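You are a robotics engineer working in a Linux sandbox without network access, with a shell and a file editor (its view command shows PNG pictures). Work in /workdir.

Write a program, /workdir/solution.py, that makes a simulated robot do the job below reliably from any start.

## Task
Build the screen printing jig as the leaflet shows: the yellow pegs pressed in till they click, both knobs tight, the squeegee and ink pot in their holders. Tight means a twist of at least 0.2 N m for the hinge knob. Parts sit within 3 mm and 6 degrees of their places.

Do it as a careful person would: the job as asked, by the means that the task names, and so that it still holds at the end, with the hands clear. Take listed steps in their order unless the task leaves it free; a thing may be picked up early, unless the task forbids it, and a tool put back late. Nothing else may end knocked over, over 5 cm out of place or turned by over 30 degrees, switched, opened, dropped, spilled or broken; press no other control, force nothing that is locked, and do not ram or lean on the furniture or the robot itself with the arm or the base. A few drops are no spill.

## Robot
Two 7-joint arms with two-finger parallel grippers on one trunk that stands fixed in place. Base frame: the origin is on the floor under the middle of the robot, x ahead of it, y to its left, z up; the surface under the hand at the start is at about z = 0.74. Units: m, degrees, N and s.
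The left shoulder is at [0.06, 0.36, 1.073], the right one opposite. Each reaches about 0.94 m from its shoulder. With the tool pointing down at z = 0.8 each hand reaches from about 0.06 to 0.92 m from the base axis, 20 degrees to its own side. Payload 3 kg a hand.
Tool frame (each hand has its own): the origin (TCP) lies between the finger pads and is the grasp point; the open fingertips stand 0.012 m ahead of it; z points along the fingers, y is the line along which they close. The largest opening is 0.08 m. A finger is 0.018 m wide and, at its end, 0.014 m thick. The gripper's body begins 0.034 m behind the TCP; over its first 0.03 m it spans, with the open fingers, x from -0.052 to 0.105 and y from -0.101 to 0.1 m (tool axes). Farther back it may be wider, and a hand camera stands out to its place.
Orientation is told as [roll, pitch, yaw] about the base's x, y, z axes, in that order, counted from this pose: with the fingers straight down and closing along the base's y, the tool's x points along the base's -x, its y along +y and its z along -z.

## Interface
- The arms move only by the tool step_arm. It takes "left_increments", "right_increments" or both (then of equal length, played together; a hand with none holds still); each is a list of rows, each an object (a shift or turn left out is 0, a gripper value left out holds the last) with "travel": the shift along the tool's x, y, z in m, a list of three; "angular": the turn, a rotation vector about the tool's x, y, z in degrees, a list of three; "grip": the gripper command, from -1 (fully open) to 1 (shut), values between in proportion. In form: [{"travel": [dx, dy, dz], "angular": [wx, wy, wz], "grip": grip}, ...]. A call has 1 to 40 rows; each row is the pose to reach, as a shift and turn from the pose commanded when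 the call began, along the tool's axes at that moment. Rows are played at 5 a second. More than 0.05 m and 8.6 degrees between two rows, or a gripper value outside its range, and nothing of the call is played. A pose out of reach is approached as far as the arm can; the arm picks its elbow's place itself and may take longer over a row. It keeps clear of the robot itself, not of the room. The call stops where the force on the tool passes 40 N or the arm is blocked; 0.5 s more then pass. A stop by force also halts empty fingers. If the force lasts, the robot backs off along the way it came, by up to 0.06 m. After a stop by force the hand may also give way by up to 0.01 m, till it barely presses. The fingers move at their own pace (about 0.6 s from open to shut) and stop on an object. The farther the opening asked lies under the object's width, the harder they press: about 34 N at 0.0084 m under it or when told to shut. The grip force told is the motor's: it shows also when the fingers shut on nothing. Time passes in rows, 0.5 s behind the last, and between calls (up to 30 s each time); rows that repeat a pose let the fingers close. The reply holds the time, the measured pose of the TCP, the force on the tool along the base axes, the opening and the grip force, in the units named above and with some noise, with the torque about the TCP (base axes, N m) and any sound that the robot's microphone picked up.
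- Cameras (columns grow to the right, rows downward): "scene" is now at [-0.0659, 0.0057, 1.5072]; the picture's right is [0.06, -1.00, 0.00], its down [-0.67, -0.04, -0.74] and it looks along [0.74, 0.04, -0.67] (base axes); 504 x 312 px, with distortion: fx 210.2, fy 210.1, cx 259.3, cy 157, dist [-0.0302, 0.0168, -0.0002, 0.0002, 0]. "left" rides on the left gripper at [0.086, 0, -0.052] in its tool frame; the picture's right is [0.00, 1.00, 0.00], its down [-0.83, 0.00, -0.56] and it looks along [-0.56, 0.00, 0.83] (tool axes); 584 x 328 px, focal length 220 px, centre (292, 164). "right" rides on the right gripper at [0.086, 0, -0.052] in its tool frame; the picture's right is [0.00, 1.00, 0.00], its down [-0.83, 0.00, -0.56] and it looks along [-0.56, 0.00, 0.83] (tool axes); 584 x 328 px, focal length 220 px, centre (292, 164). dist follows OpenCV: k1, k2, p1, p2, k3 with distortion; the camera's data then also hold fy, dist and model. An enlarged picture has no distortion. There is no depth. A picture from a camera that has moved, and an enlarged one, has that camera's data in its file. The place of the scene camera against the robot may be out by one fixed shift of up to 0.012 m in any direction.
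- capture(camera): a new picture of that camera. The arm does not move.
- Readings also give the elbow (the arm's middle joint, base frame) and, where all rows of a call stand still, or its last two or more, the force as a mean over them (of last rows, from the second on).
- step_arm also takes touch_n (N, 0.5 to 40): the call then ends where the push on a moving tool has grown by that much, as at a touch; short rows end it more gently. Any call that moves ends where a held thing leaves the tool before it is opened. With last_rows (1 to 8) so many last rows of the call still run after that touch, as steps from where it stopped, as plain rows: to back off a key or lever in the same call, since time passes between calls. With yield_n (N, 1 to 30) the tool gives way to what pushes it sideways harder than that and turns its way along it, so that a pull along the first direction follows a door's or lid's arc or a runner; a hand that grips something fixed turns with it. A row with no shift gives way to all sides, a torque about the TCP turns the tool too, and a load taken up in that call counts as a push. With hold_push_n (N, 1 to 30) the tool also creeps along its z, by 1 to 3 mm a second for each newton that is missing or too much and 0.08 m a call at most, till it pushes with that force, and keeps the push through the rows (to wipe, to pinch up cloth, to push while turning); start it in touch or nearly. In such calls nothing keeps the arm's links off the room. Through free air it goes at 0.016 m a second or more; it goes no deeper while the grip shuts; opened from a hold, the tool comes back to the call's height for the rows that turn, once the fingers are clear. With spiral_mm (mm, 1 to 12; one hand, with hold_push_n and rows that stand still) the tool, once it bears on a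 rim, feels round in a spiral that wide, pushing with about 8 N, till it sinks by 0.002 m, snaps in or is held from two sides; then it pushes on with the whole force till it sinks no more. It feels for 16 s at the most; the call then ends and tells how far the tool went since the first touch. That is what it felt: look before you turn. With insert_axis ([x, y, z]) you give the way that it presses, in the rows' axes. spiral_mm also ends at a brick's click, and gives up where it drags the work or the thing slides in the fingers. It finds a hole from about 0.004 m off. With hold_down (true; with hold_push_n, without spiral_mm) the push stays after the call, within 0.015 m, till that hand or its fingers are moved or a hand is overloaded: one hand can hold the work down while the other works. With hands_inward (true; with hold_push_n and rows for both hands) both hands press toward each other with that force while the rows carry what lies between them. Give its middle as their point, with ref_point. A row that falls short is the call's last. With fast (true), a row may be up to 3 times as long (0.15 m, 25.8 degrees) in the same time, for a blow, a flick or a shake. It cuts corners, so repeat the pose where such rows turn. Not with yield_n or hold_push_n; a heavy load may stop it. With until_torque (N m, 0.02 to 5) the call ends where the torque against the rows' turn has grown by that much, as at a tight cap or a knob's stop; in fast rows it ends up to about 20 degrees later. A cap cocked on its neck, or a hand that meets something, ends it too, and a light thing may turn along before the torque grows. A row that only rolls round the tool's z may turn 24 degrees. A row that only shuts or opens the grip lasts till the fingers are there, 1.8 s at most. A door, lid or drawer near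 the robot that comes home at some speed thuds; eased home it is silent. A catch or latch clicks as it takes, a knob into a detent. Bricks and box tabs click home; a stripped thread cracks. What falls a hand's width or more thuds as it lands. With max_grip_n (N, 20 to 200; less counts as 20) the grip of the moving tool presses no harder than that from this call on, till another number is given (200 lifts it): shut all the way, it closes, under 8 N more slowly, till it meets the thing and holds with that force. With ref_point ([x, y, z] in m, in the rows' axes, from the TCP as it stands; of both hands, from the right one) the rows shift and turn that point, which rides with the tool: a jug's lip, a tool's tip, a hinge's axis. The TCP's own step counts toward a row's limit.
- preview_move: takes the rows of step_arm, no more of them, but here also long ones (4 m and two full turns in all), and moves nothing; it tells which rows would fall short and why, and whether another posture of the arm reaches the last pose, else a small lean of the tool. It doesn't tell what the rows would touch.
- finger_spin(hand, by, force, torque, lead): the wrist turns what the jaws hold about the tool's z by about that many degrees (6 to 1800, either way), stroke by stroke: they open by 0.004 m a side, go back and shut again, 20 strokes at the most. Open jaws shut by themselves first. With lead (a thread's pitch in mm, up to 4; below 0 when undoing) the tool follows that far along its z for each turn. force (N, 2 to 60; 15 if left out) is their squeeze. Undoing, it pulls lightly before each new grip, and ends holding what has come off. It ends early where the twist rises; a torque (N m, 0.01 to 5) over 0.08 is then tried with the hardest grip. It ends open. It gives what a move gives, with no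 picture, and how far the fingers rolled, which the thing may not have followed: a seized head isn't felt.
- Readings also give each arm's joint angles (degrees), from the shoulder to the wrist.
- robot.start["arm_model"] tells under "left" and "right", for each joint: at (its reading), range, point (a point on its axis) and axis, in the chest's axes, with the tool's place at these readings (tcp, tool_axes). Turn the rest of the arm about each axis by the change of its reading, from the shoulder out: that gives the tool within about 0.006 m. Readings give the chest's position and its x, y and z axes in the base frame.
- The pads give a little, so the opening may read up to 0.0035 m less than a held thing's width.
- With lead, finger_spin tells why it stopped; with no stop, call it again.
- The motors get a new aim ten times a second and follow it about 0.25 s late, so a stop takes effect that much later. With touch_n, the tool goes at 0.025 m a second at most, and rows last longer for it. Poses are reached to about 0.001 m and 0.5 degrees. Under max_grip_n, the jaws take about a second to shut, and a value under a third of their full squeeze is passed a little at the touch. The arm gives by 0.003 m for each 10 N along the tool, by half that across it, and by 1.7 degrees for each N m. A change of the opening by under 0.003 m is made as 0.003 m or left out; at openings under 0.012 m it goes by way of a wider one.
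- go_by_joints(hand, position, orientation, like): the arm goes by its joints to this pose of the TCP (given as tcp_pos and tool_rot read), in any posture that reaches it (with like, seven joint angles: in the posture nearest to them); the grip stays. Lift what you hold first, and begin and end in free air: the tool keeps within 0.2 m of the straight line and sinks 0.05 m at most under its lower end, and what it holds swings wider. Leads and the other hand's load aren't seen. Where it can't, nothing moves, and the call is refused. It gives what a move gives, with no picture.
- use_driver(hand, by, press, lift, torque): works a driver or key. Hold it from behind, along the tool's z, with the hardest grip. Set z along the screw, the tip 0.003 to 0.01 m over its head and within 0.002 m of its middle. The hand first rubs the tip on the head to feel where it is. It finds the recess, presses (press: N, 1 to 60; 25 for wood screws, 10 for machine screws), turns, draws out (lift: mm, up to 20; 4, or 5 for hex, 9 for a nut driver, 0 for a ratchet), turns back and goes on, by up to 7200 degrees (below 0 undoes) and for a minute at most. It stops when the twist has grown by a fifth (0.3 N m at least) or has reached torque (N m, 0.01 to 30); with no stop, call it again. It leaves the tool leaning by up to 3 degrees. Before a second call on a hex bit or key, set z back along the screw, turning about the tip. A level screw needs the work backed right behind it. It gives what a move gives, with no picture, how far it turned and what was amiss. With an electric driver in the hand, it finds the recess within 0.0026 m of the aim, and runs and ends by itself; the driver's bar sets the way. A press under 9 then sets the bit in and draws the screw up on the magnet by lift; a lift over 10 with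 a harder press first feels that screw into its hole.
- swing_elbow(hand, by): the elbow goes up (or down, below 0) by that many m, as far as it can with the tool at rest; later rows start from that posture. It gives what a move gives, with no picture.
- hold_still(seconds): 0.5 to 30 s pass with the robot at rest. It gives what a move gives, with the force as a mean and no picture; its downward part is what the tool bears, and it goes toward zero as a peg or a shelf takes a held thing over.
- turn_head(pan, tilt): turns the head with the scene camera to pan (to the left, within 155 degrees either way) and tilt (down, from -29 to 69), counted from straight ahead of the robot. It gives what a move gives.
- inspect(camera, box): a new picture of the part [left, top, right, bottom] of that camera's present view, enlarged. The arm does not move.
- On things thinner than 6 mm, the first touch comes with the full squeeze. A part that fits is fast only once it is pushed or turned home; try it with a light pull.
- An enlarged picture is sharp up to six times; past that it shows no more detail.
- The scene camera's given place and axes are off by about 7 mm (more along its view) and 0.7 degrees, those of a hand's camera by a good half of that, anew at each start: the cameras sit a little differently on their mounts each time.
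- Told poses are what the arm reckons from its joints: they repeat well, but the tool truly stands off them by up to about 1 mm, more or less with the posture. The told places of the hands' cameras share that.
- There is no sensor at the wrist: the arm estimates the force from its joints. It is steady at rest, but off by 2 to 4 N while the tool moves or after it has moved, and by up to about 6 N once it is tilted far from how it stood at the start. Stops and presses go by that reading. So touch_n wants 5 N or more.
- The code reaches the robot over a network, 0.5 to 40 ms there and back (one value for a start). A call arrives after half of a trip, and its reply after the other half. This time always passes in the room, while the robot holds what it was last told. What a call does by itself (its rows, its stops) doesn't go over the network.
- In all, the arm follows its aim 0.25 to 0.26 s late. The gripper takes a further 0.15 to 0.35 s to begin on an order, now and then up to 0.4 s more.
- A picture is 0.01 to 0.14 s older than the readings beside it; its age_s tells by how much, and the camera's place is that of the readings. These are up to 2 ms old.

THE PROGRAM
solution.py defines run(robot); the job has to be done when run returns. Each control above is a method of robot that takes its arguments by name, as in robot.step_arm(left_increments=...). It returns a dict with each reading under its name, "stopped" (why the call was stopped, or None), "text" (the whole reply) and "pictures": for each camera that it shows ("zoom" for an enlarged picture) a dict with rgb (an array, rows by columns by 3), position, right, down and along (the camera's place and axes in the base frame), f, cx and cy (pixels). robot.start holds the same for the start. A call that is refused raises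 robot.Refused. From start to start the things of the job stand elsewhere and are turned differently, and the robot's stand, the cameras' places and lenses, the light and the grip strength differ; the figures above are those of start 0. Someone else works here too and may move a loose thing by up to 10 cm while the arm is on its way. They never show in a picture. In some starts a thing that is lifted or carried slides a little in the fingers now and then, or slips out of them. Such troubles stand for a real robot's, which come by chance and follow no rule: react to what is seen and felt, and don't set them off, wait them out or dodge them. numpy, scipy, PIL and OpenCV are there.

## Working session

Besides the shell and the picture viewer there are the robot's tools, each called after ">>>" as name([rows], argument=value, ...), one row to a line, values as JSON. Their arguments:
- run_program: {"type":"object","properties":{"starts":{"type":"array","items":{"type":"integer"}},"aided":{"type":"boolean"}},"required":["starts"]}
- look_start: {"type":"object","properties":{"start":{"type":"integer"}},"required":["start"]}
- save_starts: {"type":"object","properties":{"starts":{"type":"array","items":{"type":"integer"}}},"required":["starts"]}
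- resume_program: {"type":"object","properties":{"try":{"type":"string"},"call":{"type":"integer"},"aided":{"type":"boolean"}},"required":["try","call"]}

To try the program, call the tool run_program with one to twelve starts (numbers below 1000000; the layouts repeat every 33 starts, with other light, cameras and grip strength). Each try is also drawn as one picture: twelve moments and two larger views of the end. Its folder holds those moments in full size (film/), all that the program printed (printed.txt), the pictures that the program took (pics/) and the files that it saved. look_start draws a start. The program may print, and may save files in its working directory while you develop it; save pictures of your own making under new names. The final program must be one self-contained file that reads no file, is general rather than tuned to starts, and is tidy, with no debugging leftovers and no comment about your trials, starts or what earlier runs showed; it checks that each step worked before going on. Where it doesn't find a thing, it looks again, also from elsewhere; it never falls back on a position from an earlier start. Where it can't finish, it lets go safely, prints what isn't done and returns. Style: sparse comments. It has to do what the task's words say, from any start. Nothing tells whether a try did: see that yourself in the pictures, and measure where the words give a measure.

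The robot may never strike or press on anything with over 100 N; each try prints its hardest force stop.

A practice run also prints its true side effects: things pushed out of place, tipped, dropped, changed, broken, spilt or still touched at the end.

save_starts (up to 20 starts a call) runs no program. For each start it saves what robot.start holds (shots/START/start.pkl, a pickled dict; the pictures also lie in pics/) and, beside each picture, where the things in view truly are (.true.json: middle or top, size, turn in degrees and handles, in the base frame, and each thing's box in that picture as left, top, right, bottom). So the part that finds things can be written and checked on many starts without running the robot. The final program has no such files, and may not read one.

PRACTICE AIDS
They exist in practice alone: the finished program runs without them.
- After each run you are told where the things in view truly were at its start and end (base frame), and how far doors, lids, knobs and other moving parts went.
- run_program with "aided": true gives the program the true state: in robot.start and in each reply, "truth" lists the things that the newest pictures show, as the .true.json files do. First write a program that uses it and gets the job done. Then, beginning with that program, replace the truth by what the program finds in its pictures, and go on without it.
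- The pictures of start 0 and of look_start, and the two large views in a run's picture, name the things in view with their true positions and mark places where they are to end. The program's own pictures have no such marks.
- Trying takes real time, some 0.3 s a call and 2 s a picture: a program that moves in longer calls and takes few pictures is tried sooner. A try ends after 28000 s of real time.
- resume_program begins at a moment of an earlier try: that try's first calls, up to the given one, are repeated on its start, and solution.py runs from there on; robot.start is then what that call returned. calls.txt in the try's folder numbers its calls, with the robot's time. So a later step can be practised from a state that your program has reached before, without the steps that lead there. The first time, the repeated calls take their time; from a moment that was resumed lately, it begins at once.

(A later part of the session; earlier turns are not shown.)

>>> run_program(starts=[47,50,48,49,42,38,33])

```text
start 47: the program ran to its end; ended at 1424 s after 581 calls; force stops 0; side effects: none; picture: runs/019_start47/film.png
truly, at the start (base frame, m): printing jig base middle [0.732, -0.1, 0.771], turned -90.0 degrees; screen bumper middle [0.712, -0.461, 0.761], turned -125.0 degrees; tag platen middle [0.845, -0.513, 0.755], turned -124.0 degrees; hinge shim middle [0.641, 0.31, 0.759], turned 89.0 degrees; hinge block middle [0.623, 0.25, 0.759], turned -90.0 degrees; keeper plate middle [0.623, 0.197, 0.759], turned -90.0 degrees; hinge shim middle [0.693, -0.526, 0.752], turned 7.0 degrees; hinge block middle [0.627, -0.398, 0.759], turned -90.0 degrees; keeper plate middle [0.63, -0.488, 0.751], turned -157.0 degrees; tag screen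 middle [0.838, 0.24, 0.756], turned -3.0 degrees; tag squeegee middle [0.866, -0.33, 0.775], turned 92.0 degrees; sealed ink pot middle [0.717, 0.093, 0.77], turned -126.0 degrees; register peg middle [0.695, -0.26, 0.755], turned -2.0 degrees; register peg middle [0.697, -0.335, 0.755], turned -156.0 degrees; register peg middle [0.722, -0.385, 0.763], turned -90.0 degrees; hinge knob middle [0.699, 0.199, 0.757], turned 85.0 degrees
truly, at the end (base frame, m): printing jig base middle [0.725, -0.101, 0.771], turned -90.0 degrees; screen bumper middle [0.617, -0.101, 0.759], turned -170.0 degrees; hinge shim middle [0.799, -0.016, 0.759], turned -90.0 degrees; hinge block middle [0.8, -0.016, 0.774], turned -90.0 degrees; keeper plate middle [0.8, -0.016, 0.788], turned -90.0 degrees; hinge shim middle [0.8, -0.185, 0.759], turned -89.0 degrees; hinge block middle [0.8, -0.186, 0.774], turned -90.0 degrees; keeper plate middle [0.8, -0.185, 0.788], turned -90.0 degrees; tag screen middle [0.709, -0.102, 0.78], turned -90.0 degrees; tag squeegee middle [0.829, -0.1, 0.784], turned 90.0 degrees; sealed ink pot middle [0.645, -0.191, 0.777], turned -146.0 degrees; register peg middle [0.662, -0.065, 0.759], turned -73.0 degrees; hinge knob middle [0.822, -0.016, 0.8], turned 126.0 degrees; hinge knob middle [0.822, -0.186, 0.8], turned -116.0 degrees; small yellow t-shirt middle [0.697, 0.508, 0.775], its own corners (two of the hem, then the upper outer ends) [[0.619, 0.501, 0.745], [0.691, 0.511, 0.745], [0.748, 0.407, 0.745], [0.643, 0.583, 0.745]], the middle of its top edge [0.782, 0.483, 0.749], 21% lying open; jig fittings board middle [0.741, -0.394, 0.755], turned -90.0 degrees
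The jig is built.

start 50: the program ran to its end; ended at 1393 s after 622 calls; force stops 0; side effects: none; picture: runs/019_start50/film.png
truly, at the start (base frame, m): printing jig base middle [0.732, -0.15, 0.771], turned -90.0 degrees; screen bumper middle [0.696, -0.522, 0.761], turned 2.0 degrees; tag platen middle [0.875, -0.482, 0.755], turned -131.0 degrees; hinge shim middle [0.634, 0.261, 0.76], turned -90.0 degrees; hinge block middle [0.72, 0.278, 0.759], turned -108.0 degrees; keeper plate middle [0.633, 0.155, 0.759], turned -90.0 degrees; hinge shim middle [0.767, -0.327, 0.752], turned -131.0 degrees; hinge block middle [0.627, -0.448, 0.759], turned -90.0 degrees; keeper plate middle [0.627, -0.395, 0.759], turned -90.0 degrees; tag screen middle [0.81, 0.106, 0.756], turned -73.0 degrees; tag squeegee middle [0.777, -0.445, 0.775], turned -114.0 degrees; sealed ink pot middle [0.646, 0.012, 0.77], turned 48.0 degrees; register peg middle [0.637, -0.571, 0.755], turned -22.0 degrees; register peg middle [0.735, -0.522, 0.755], turned -170.0 degrees; register peg middle [0.693, -0.48, 0.755], turned -36.0 degrees; hinge knob middle [0.633, 0.096, 0.757], turned -90.0 degrees
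truly, at the end (base frame, m): printing jig base middle [0.726, -0.141, 0.771], turned -86.0 degrees; screen bumper middle [0.618, -0.15, 0.759], turned -14.0 degrees; tag platen middle [0.703, -0.143, 0.762], turned -86.0 degrees; hinge shim middle [0.795, -0.051, 0.759], turned -86.0 degrees; hinge block middle [0.794, -0.051, 0.774], turned 94.0 degrees; keeper plate middle [0.794, -0.051, 0.788], turned 94.0 degrees; hinge shim middle [0.807, -0.22, 0.759], turned 95.0 degrees; hinge block middle [0.807, -0.221, 0.774], turned -86.0 degrees; keeper plate middle [0.807, -0.221, 0.788], turned -86.0 degrees; tag screen middle [0.708, -0.143, 0.78], turned -86.0 degrees; tag squeegee middle [0.83, -0.134, 0.784], turned -85.0 degrees; sealed ink pot middle [0.652, -0.237, 0.777], turned 56.0 degrees; hinge knob middle [0.816, -0.049, 0.8], turned -113.0 degrees; hinge knob middle [0.829, -0.219, 0.8], turned 95.0 degrees; small yellow t-shirt middle [0.697, 0.458, 0.775], its own corners (two of the hem, then the upper outer ends) [[0.619, 0.451, 0.745], [0.691, 0.461, 0.745], [0.747, 0.357, 0.745], [0.643, 0.533, 0.745]], the middle of its top edge [0.782, 0.433, 0.749], 21% lying open; jig fittings board middle [0.742, -0.445, 0.755], turned -90.0 degrees
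Setback: the shim slipped out.
The jig is built.

start 48: the program ran to its end; ended at 1516 s after 678 calls; force stops 0; side effects: none; picture: runs/019_start48/film.png
truly, at the start (base frame, m): printing jig base middle [0.732, 0.05, 0.771], turned -90.0 degrees; screen bumper middle [0.722, -0.285, 0.764], turned -90.0 degrees; tag platen middle [0.84, -0.283, 0.755], turned -114.0 degrees; hinge shim middle [0.631, 0.384, 0.756], turned 20.0 degrees; hinge block middle [0.677, 0.271, 0.759], turned 82.0 degrees; keeper plate middle [0.774, 0.21, 0.751], turned -83.0 degrees; hinge shim middle [0.628, -0.35, 0.752], turned 79.0 degrees; hinge block middle [0.627, -0.248, 0.759], turned -90.0 degrees; keeper plate middle [0.627, -0.195, 0.759], turned -90.0 degrees; tag screen middle [0.826, 0.338, 0.756], turned -88.0 degrees; tag squeegee middle [0.871, -0.163, 0.775], turned 174.0 degrees; sealed ink pot middle [0.641, 0.214, 0.77], turned 32.0 degrees; register peg middle [0.748, -0.388, 0.755], turned -171.0 degrees; register peg middle [0.682, -0.225, 0.755], turned 6.0 degrees; register peg middle [0.755, -0.255, 0.755], turned 94.0 degrees; hinge knob middle [0.685, 0.338, 0.757], turned 75.0 degrees
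truly, at the end (base frame, m): printing jig base middle [0.726, 0.046, 0.771], turned -92.0 degrees; tag platen middle [0.703, 0.047, 0.762], turned -92.0 degrees; hinge shim middle [0.804, 0.128, 0.759], turned -92.0 degrees; hinge block middle [0.805, 0.129, 0.774], turned 88.0 degrees; keeper plate middle [0.804, 0.128, 0.788], turned -92.0 degrees; hinge shim middle [0.798, -0.041, 0.759], turned 88.0 degrees; hinge block middle [0.799, -0.042, 0.774], turned -92.0 degrees; keeper plate middle [0.798, -0.041, 0.788], turned -92.0 degrees; tag screen middle [0.71, 0.048, 0.78], turned -92.0 degrees; tag squeegee middle [0.83, 0.043, 0.784], turned -92.0 degrees; sealed ink pot middle [0.643, -0.042, 0.777], turned -11.0 degrees; hinge knob middle [0.826, 0.128, 0.8], turned 52.0 degrees; hinge knob middle [0.82, -0.042, 0.8], turned -114.0 degrees; small yellow t-shirt middle [0.697, 0.658, 0.775], its own corners (two of the hem, then the upper outer ends) [[0.619, 0.651, 0.745], [0.691, 0.661, 0.745], [0.748, 0.557, 0.745], [0.643, 0.733, 0.745]], the middle of its top edge [0.782, 0.633, 0.749], 21% lying open; screen board middle [0.742, 0.345, 0.748], turned -90.0 degrees
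Setback: the peg slipped out.
Setback: the base is not where it was.
The jig is built.

start 49: the program ran to its end; ended at 1501 s after 685 calls; force stops 0; side effects: none; picture: runs/019_start49/film.png
truly, at the start (base frame, m): printing jig base middle [0.782, -0.1, 0.771], turned -90.0 degrees; screen bumper middle [0.749, -0.427, 0.761], turned -61.0 degrees; tag platen middle [0.868, -0.433, 0.755], turned -111.0 degrees; hinge shim middle [0.677, 0.31, 0.76], turned -90.0 degrees; hinge block middle [0.677, 0.257, 0.759], turned -90.0 degrees; keeper plate middle [0.677, 0.204, 0.759], turned -90.0 degrees; hinge shim middle [0.687, -0.529, 0.752], turned 55.0 degrees; hinge block middle [0.677, -0.398, 0.759], turned -90.0 degrees; keeper plate middle [0.677, -0.345, 0.759], turned -90.0 degrees; tag screen middle [0.892, 0.227, 0.756], turned -88.0 degrees; tag squeegee middle [0.862, -0.335, 0.777], turned -90.0 degrees; sealed ink pot middle [0.684, 0.069, 0.77], turned -51.0 degrees; register peg middle [0.776, -0.522, 0.755], turned 164.0 degrees; register peg middle [0.707, -0.417, 0.755], turned 78.0 degrees; register peg middle [0.751, -0.469, 0.755], turned -116.0 degrees; hinge knob middle [0.714, 0.158, 0.757], turned 64.0 degrees
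truly, at the end (base frame, m): printing jig base middle [0.778, -0.101, 0.771], turned -90.0 degrees; screen bumper middle [0.67, -0.102, 0.759], turned -62.0 degrees; tag platen middle [0.755, -0.101, 0.762], turned -90.0 degrees; hinge shim middle [0.853, -0.016, 0.759], turned -90.0 degrees; hinge block middle [0.852, -0.015, 0.774], turned -90.0 degrees; keeper plate middle [0.852, -0.016, 0.788], turned -90.0 degrees; hinge shim middle [0.853, -0.185, 0.759], turned 91.0 degrees; hinge block middle [0.854, -0.185, 0.774], turned -89.0 degrees; keeper plate middle [0.854, -0.186, 0.788], turned -90.0 degrees; tag screen middle [0.761, -0.1, 0.78], turned -90.0 degrees; tag squeegee middle [0.882, -0.1, 0.784], turned -90.0 degrees; sealed ink pot middle [0.698, -0.192, 0.777], turned -38.0 degrees; hinge knob middle [0.874, -0.015, 0.8], turned 66.0 degrees; hinge knob middle [0.876, -0.185, 0.8], turned -74.0 degrees; small yellow t-shirt middle [0.746, 0.508, 0.775], its own corners (two of the hem, then the upper outer ends) [[0.669, 0.501, 0.745], [0.741, 0.511, 0.745], [0.797, 0.407, 0.745], [0.692, 0.583, 0.745]], the middle of its top edge [0.831, 0.484, 0.749], 21% lying open
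Setback: the peg is not where it was.
Setback: the peg has gone from its place.
The jig is built.

start 42: the program ran to its end; ended at 1623 s after 629 calls; force stops 0; side effects: none; picture: runs/019_start42/film.png
truly, at the start (base frame, m): printing jig base middle [0.732, -0.1, 0.771], turned -90.0 degrees; screen bumper middle [0.691, -0.415, 0.761], turned -103.0 degrees; tag platen middle [0.825, -0.456, 0.755], turned 93.0 degrees; hinge shim middle [0.632, 0.156, 0.752], turned 119.0 degrees; hinge block middle [0.647, 0.237, 0.759], turned 149.0 degrees; keeper plate middle [0.751, 0.335, 0.751], turned 96.0 degrees; hinge shim middle [0.771, -0.536, 0.752], turned 1.0 degrees; hinge block middle [0.631, -0.522, 0.759], turned 124.0 degrees; keeper plate middle [0.652, -0.284, 0.751], turned -6.0 degrees; tag screen middle [0.801, 0.195, 0.756], turned -90.0 degrees; tag squeegee middle [0.868, -0.324, 0.775], turned -160.0 degrees; sealed ink pot middle [0.627, 0.085, 0.77], turned -90.0 degrees; register peg middle [0.751, -0.282, 0.755], turned -61.0 degrees; register peg middle [0.765, -0.327, 0.755], turned 30.0 degrees; register peg middle [0.703, -0.47, 0.755], turned 42.0 degrees; hinge knob middle [0.695, 0.071, 0.757], turned 100.0 degrees
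truly, at the end (base frame, m): printing jig base middle [0.727, -0.097, 0.771], turned -88.0 degrees; screen bumper middle [0.62, -0.1, 0.759], turned -101.0 degrees; tag platen middle [0.705, -0.098, 0.762], turned 92.0 degrees; hinge shim middle [0.8, -0.01, 0.759], turned 91.0 degrees; hinge block middle [0.8, -0.01, 0.774], turned -88.0 degrees; keeper plate middle [0.8, -0.01, 0.788], turned -89.0 degrees; hinge shim middle [0.805, -0.18, 0.759], turned -89.0 degrees; hinge block middle [0.805, -0.18, 0.774], turned 91.0 degrees; keeper plate middle [0.804, -0.18, 0.788], turned -89.0 degrees; tag screen middle [0.712, -0.097, 0.78], turned -88.0 degrees; tag squeegee middle [0.832, -0.094, 0.784], turned -88.0 degrees; sealed ink pot middle [0.65, -0.189, 0.777], turned -114.0 degrees; register peg middle [0.639, -0.1, 0.759], turned -136.0 degrees; register peg middle [0.663, -0.062, 0.759], turned -75.0 degrees; hinge knob middle [0.822, -0.01, 0.8], turned 44.0 degrees; hinge knob middle [0.827, -0.179, 0.8], turned 176.0 degrees
Setback: the platen is not where it was.
Setback: the knob is not tight.
The jig is built.

start 38: the program ran to its end; ended at 1520 s after 700 calls; force stops 0; side effects: none; picture: runs/019_start38/film.png
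truly, at the start (base frame, m): printing jig base middle [0.732, -0.05, 0.771], turned -90.0 degrees; screen bumper middle [0.723, -0.421, 0.756], turned -2.0 degrees; tag platen middle [0.819, -0.493, 0.755], turned -119.0 degrees; hinge shim middle [0.626, 0.364, 0.76], turned -91.0 degrees; hinge block middle [0.625, 0.311, 0.759], turned -91.0 degrees; keeper plate middle [0.667, 0.247, 0.751], turned -2.0 degrees; hinge shim middle [0.624, -0.473, 0.752], turned -45.0 degrees; hinge block middle [0.619, -0.342, 0.759], turned -92.0 degrees; keeper plate middle [0.621, -0.289, 0.759], turned -92.0 degrees; tag screen middle [0.797, 0.246, 0.756], turned -91.0 degrees; tag squeegee middle [0.755, -0.337, 0.761], turned 76.0 degrees; sealed ink pot middle [0.624, 0.115, 0.77], turned -100.0 degrees; register peg middle [0.697, -0.237, 0.755], turned -21.0 degrees; register peg middle [0.678, -0.306, 0.755], turned 40.0 degrees; register peg middle [0.714, -0.333, 0.763], turned -92.0 degrees; hinge knob middle [0.755, 0.386, 0.757], turned -8.0 degrees
truly, at the end (base frame, m): printing jig base middle [0.728, -0.049, 0.771], turned -89.0 degrees; screen bumper middle [0.62, -0.05, 0.759], turned -118.0 degrees; hinge shim middle [0.802, 0.037, 0.759], turned -90.0 degrees; hinge block middle [0.802, 0.037, 0.774], turned -89.0 degrees; keeper plate middle [0.801, 0.037, 0.788], turned 91.0 degrees; hinge shim middle [0.804, -0.133, 0.759], turned -89.0 degrees; hinge block middle [0.804, -0.133, 0.774], turned -89.0 degrees; keeper plate middle [0.803, -0.133, 0.788], turned -89.0 degrees; tag screen middle [0.711, -0.047, 0.78], turned -90.0 degrees; tag squeegee middle [0.832, -0.047, 0.784], turned -89.0 degrees; sealed ink pot middle [0.648, -0.141,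 0.777], turned -117.0 degrees; register peg middle [0.639, -0.05, 0.759], turned -40.0 degrees; register peg middle [0.664, -0.013, 0.758], turned -161.0 degrees; hinge knob middle [0.824, 0.037, 0.8], turned -77.0 degrees; hinge knob middle [0.826, -0.133, 0.8], turned -100.0 degrees; small yellow t-shirt middle [0.697, 0.558, 0.775], its own corners (two of the hem, then the upper outer ends) [[0.619, 0.551, 0.745], [0.691, 0.561, 0.745], [0.748, 0.457, 0.745], [0.643, 0.633, 0.745]], the middle of its top edge [0.782, 0.533, 0.749], 21% lying open
Setback: the keeper slipped out.
The jig is built.

start 33: the program ran to its end; ended at 1466 s after 639 calls; force stops 0; side effects: none; picture: runs/019_start33/film.png
truly, at the start (base frame, m): printing jig base middle [0.732, 0.05, 0.771], turned -90.0 degrees; screen bumper middle [0.697, -0.304, 0.761], turned 44.0 degrees; tag platen middle [0.837, -0.388, 0.755], turned -44.0 degrees; hinge shim middle [0.667, 0.47, 0.758], turned 94.0 degrees; hinge block middle [0.632, 0.407, 0.759], turned -89.0 degrees; keeper plate middle [0.633, 0.354, 0.759], turned -89.0 degrees; hinge shim middle [0.627, -0.356, 0.752], turned 115.0 degrees; hinge block middle [0.629, -0.251, 0.759], turned -94.0 degrees; keeper plate middle [0.633, -0.198, 0.759], turned -94.0 degrees; tag screen middle [0.873, 0.39, 0.756], turned -173.0 degrees; tag squeegee middle [0.858, -0.257, 0.757], turned 60.0 degrees; sealed ink pot middle [0.635, 0.235, 0.77], turned -89.0 degrees; register peg middle [0.731, -0.144, 0.763], turned -94.0 degrees; register peg middle [0.691, -0.2, 0.755], turned -155.0 degrees; register peg middle [0.767, -0.225, 0.755], turned 49.0 degrees; hinge knob middle [0.634, 0.295, 0.757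], turned -89.0 degrees
truly, at the end (base frame, m): printing jig base middle [0.727, 0.043, 0.771], turned -93.0 degrees; tag platen middle [0.705, 0.045, 0.762], turned -93.0 degrees; hinge shim middle [0.807, 0.125, 0.759], turned 88.0 degrees; hinge block middle [0.807, 0.125, 0.774], turned -93.0 degrees; keeper plate middle [0.807, 0.124, 0.788], turned -93.0 degrees; hinge shim middle [0.798, -0.045, 0.759], turned 87.0 degrees; hinge block middle [0.798, -0.045, 0.774], turned -93.0 degrees; keeper plate middle [0.798, -0.046, 0.788], turned -93.0 degrees; tag screen middle [0.712, 0.043, 0.78], turned -93.0 degrees; tag squeegee middle [0.832, 0.039, 0.784], turned -93.0 degrees; sealed ink pot middle [0.642, -0.043, 0.777], turned -136.0 degrees; register peg middle [0.746, 0.079, 0.758], turned -88.0 degrees; register peg middle [0.639, 0.048, 0.758], turned -61.0 degrees; register peg middle [0.666, 0.083, 0.758], turned -179.0 degrees; hinge knob middle [0.829, 0.123, 0.8], turned -96.0 degrees; hinge knob middle [0.82, -0.046, 0.8], turned -118.0 degrees
Setback: the block is not where it was.
The jig is built.
```

```bash
cd /workdir; grep -a 'fingers rolled' runs/019_start42/log.txt | cut -c1-400; cat runs/019_start42/printed.txt | tail -30; wc -l src/*.py
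```

```text
  [517] t980(153.8) r finger0 {'by': 1080, 'lead': 1, 'torque': 0.35} [755.9 -16.4 816.9] [  0.   -0.1 -88.8] F [-0.6  1.  -1.2] T [-0.08  0.02  0.02] w41.0 g0 q35,63,-15,59,16,60,109 fingers rolled: 1060.0 | strokes: 7
  [518] t1043(157.4) r finger0 {'by': 1080, 'lead': 1, 'torque': 0.35} [756.1 -16.5 815.6] [ -0.7  -0.1 -78.4] F [-1.9  0.4 -1.3] T [-0.16 -0.25  0.27] w41.0 g0 q33,63,-12,58,12,61,100 fingers rolled: 890.0 | strokes: 6
  [519] t1122(200.3) r finger0 {'by': 1080, 'lead': 1, 'torque': 0.35} [756.4 -17.1 815.3] [ -0.2   0.2 -46.7] F [-0.8  1.4 -0.5] T [-0.25  0.02  0.11] w40.6 g0 q30,62,-6,59,7,60,70 fingers rolled: 688.0 | strokes: 8
  [520] t1191(150.4) r finger0 {'by': 1080, 'lead': 1, 'torque': 0.35} [755.6 -16.4 815.2] [  0.    0.9 -76.4] F [-0.3  0.1 -1.2] T [-0.15  0.04 -0.04] w41.7 g0 q32,62,-11,60,12,59,98 fingers rolled: 930.0 | strokes: 6
  [532] t1275(171.2) r finger0 {'by': 1080, 'lead': 1, 'torque': 0.35} [754.9 -16.2 813.4] [  0.   -0.6 176.7] F [-1.1 -0.4 -1.7] T [-0.01 -0.09  0.18] w42.1 g0 q11,65,26,58,-27,62,-140 fingers rolled: 609.0 | strokes: 8 | stopped: the twist at the wrist rose to the torque asked for
  [560] t1384(167.8) r finger0 {'by': 1080, 'lead': 1, 'torque': 0.35} [ 756.7 -186.5  817.3] [  -0.2    0.1 -101.1] F [-2.1  1.  -1.3] T [-0.22 -0.28  0.23] w41.0 g0 q28,50,-17,84,18,49,106 fingers rolled: 1060.0 | strokes: 7
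  [561] t1448(164.8) r finger0 {'by': 1080, 'lead': 1, 'torque': 0.35} [ 756.1 -186.7  814.9] [   0.3    0.5 -101. ] F [-2.3  0.  -0.1] T [-0.19 -0.28 -0.05] w41.0 g0 q27,50,-17,84,18,48,105 fingers rolled: 900.0 | strokes: 6
  [562] t1507(155.3) r finger0 {'by': 1080, 'lead': 1, 'torque': 0.35} [ 756.2 -186.8  813.8] [ 0.2  0.5 67.3] F [-0.6  0.4 -1.2] T [ 0.15 -0.14  0.04] w41.0 g0 q4,50,13,83,-14,49,-46 fingers rolled: 430.0 | strokes: 6 | stopped: the twist at the wrist rose to the torque asked for
Setback: the platen is not where it was.
Setback: the knob is not tight.
The jig is built.
   271 src/10_geometry.py
   186 src/15_parts.py
    38 src/17_hand.py
   408 src/20_vision.py
   245 src/30_arm.py
   249 src/40_plan.py
   297 src/50_bench.py
   636 src/60_job.py
  2330 total
```

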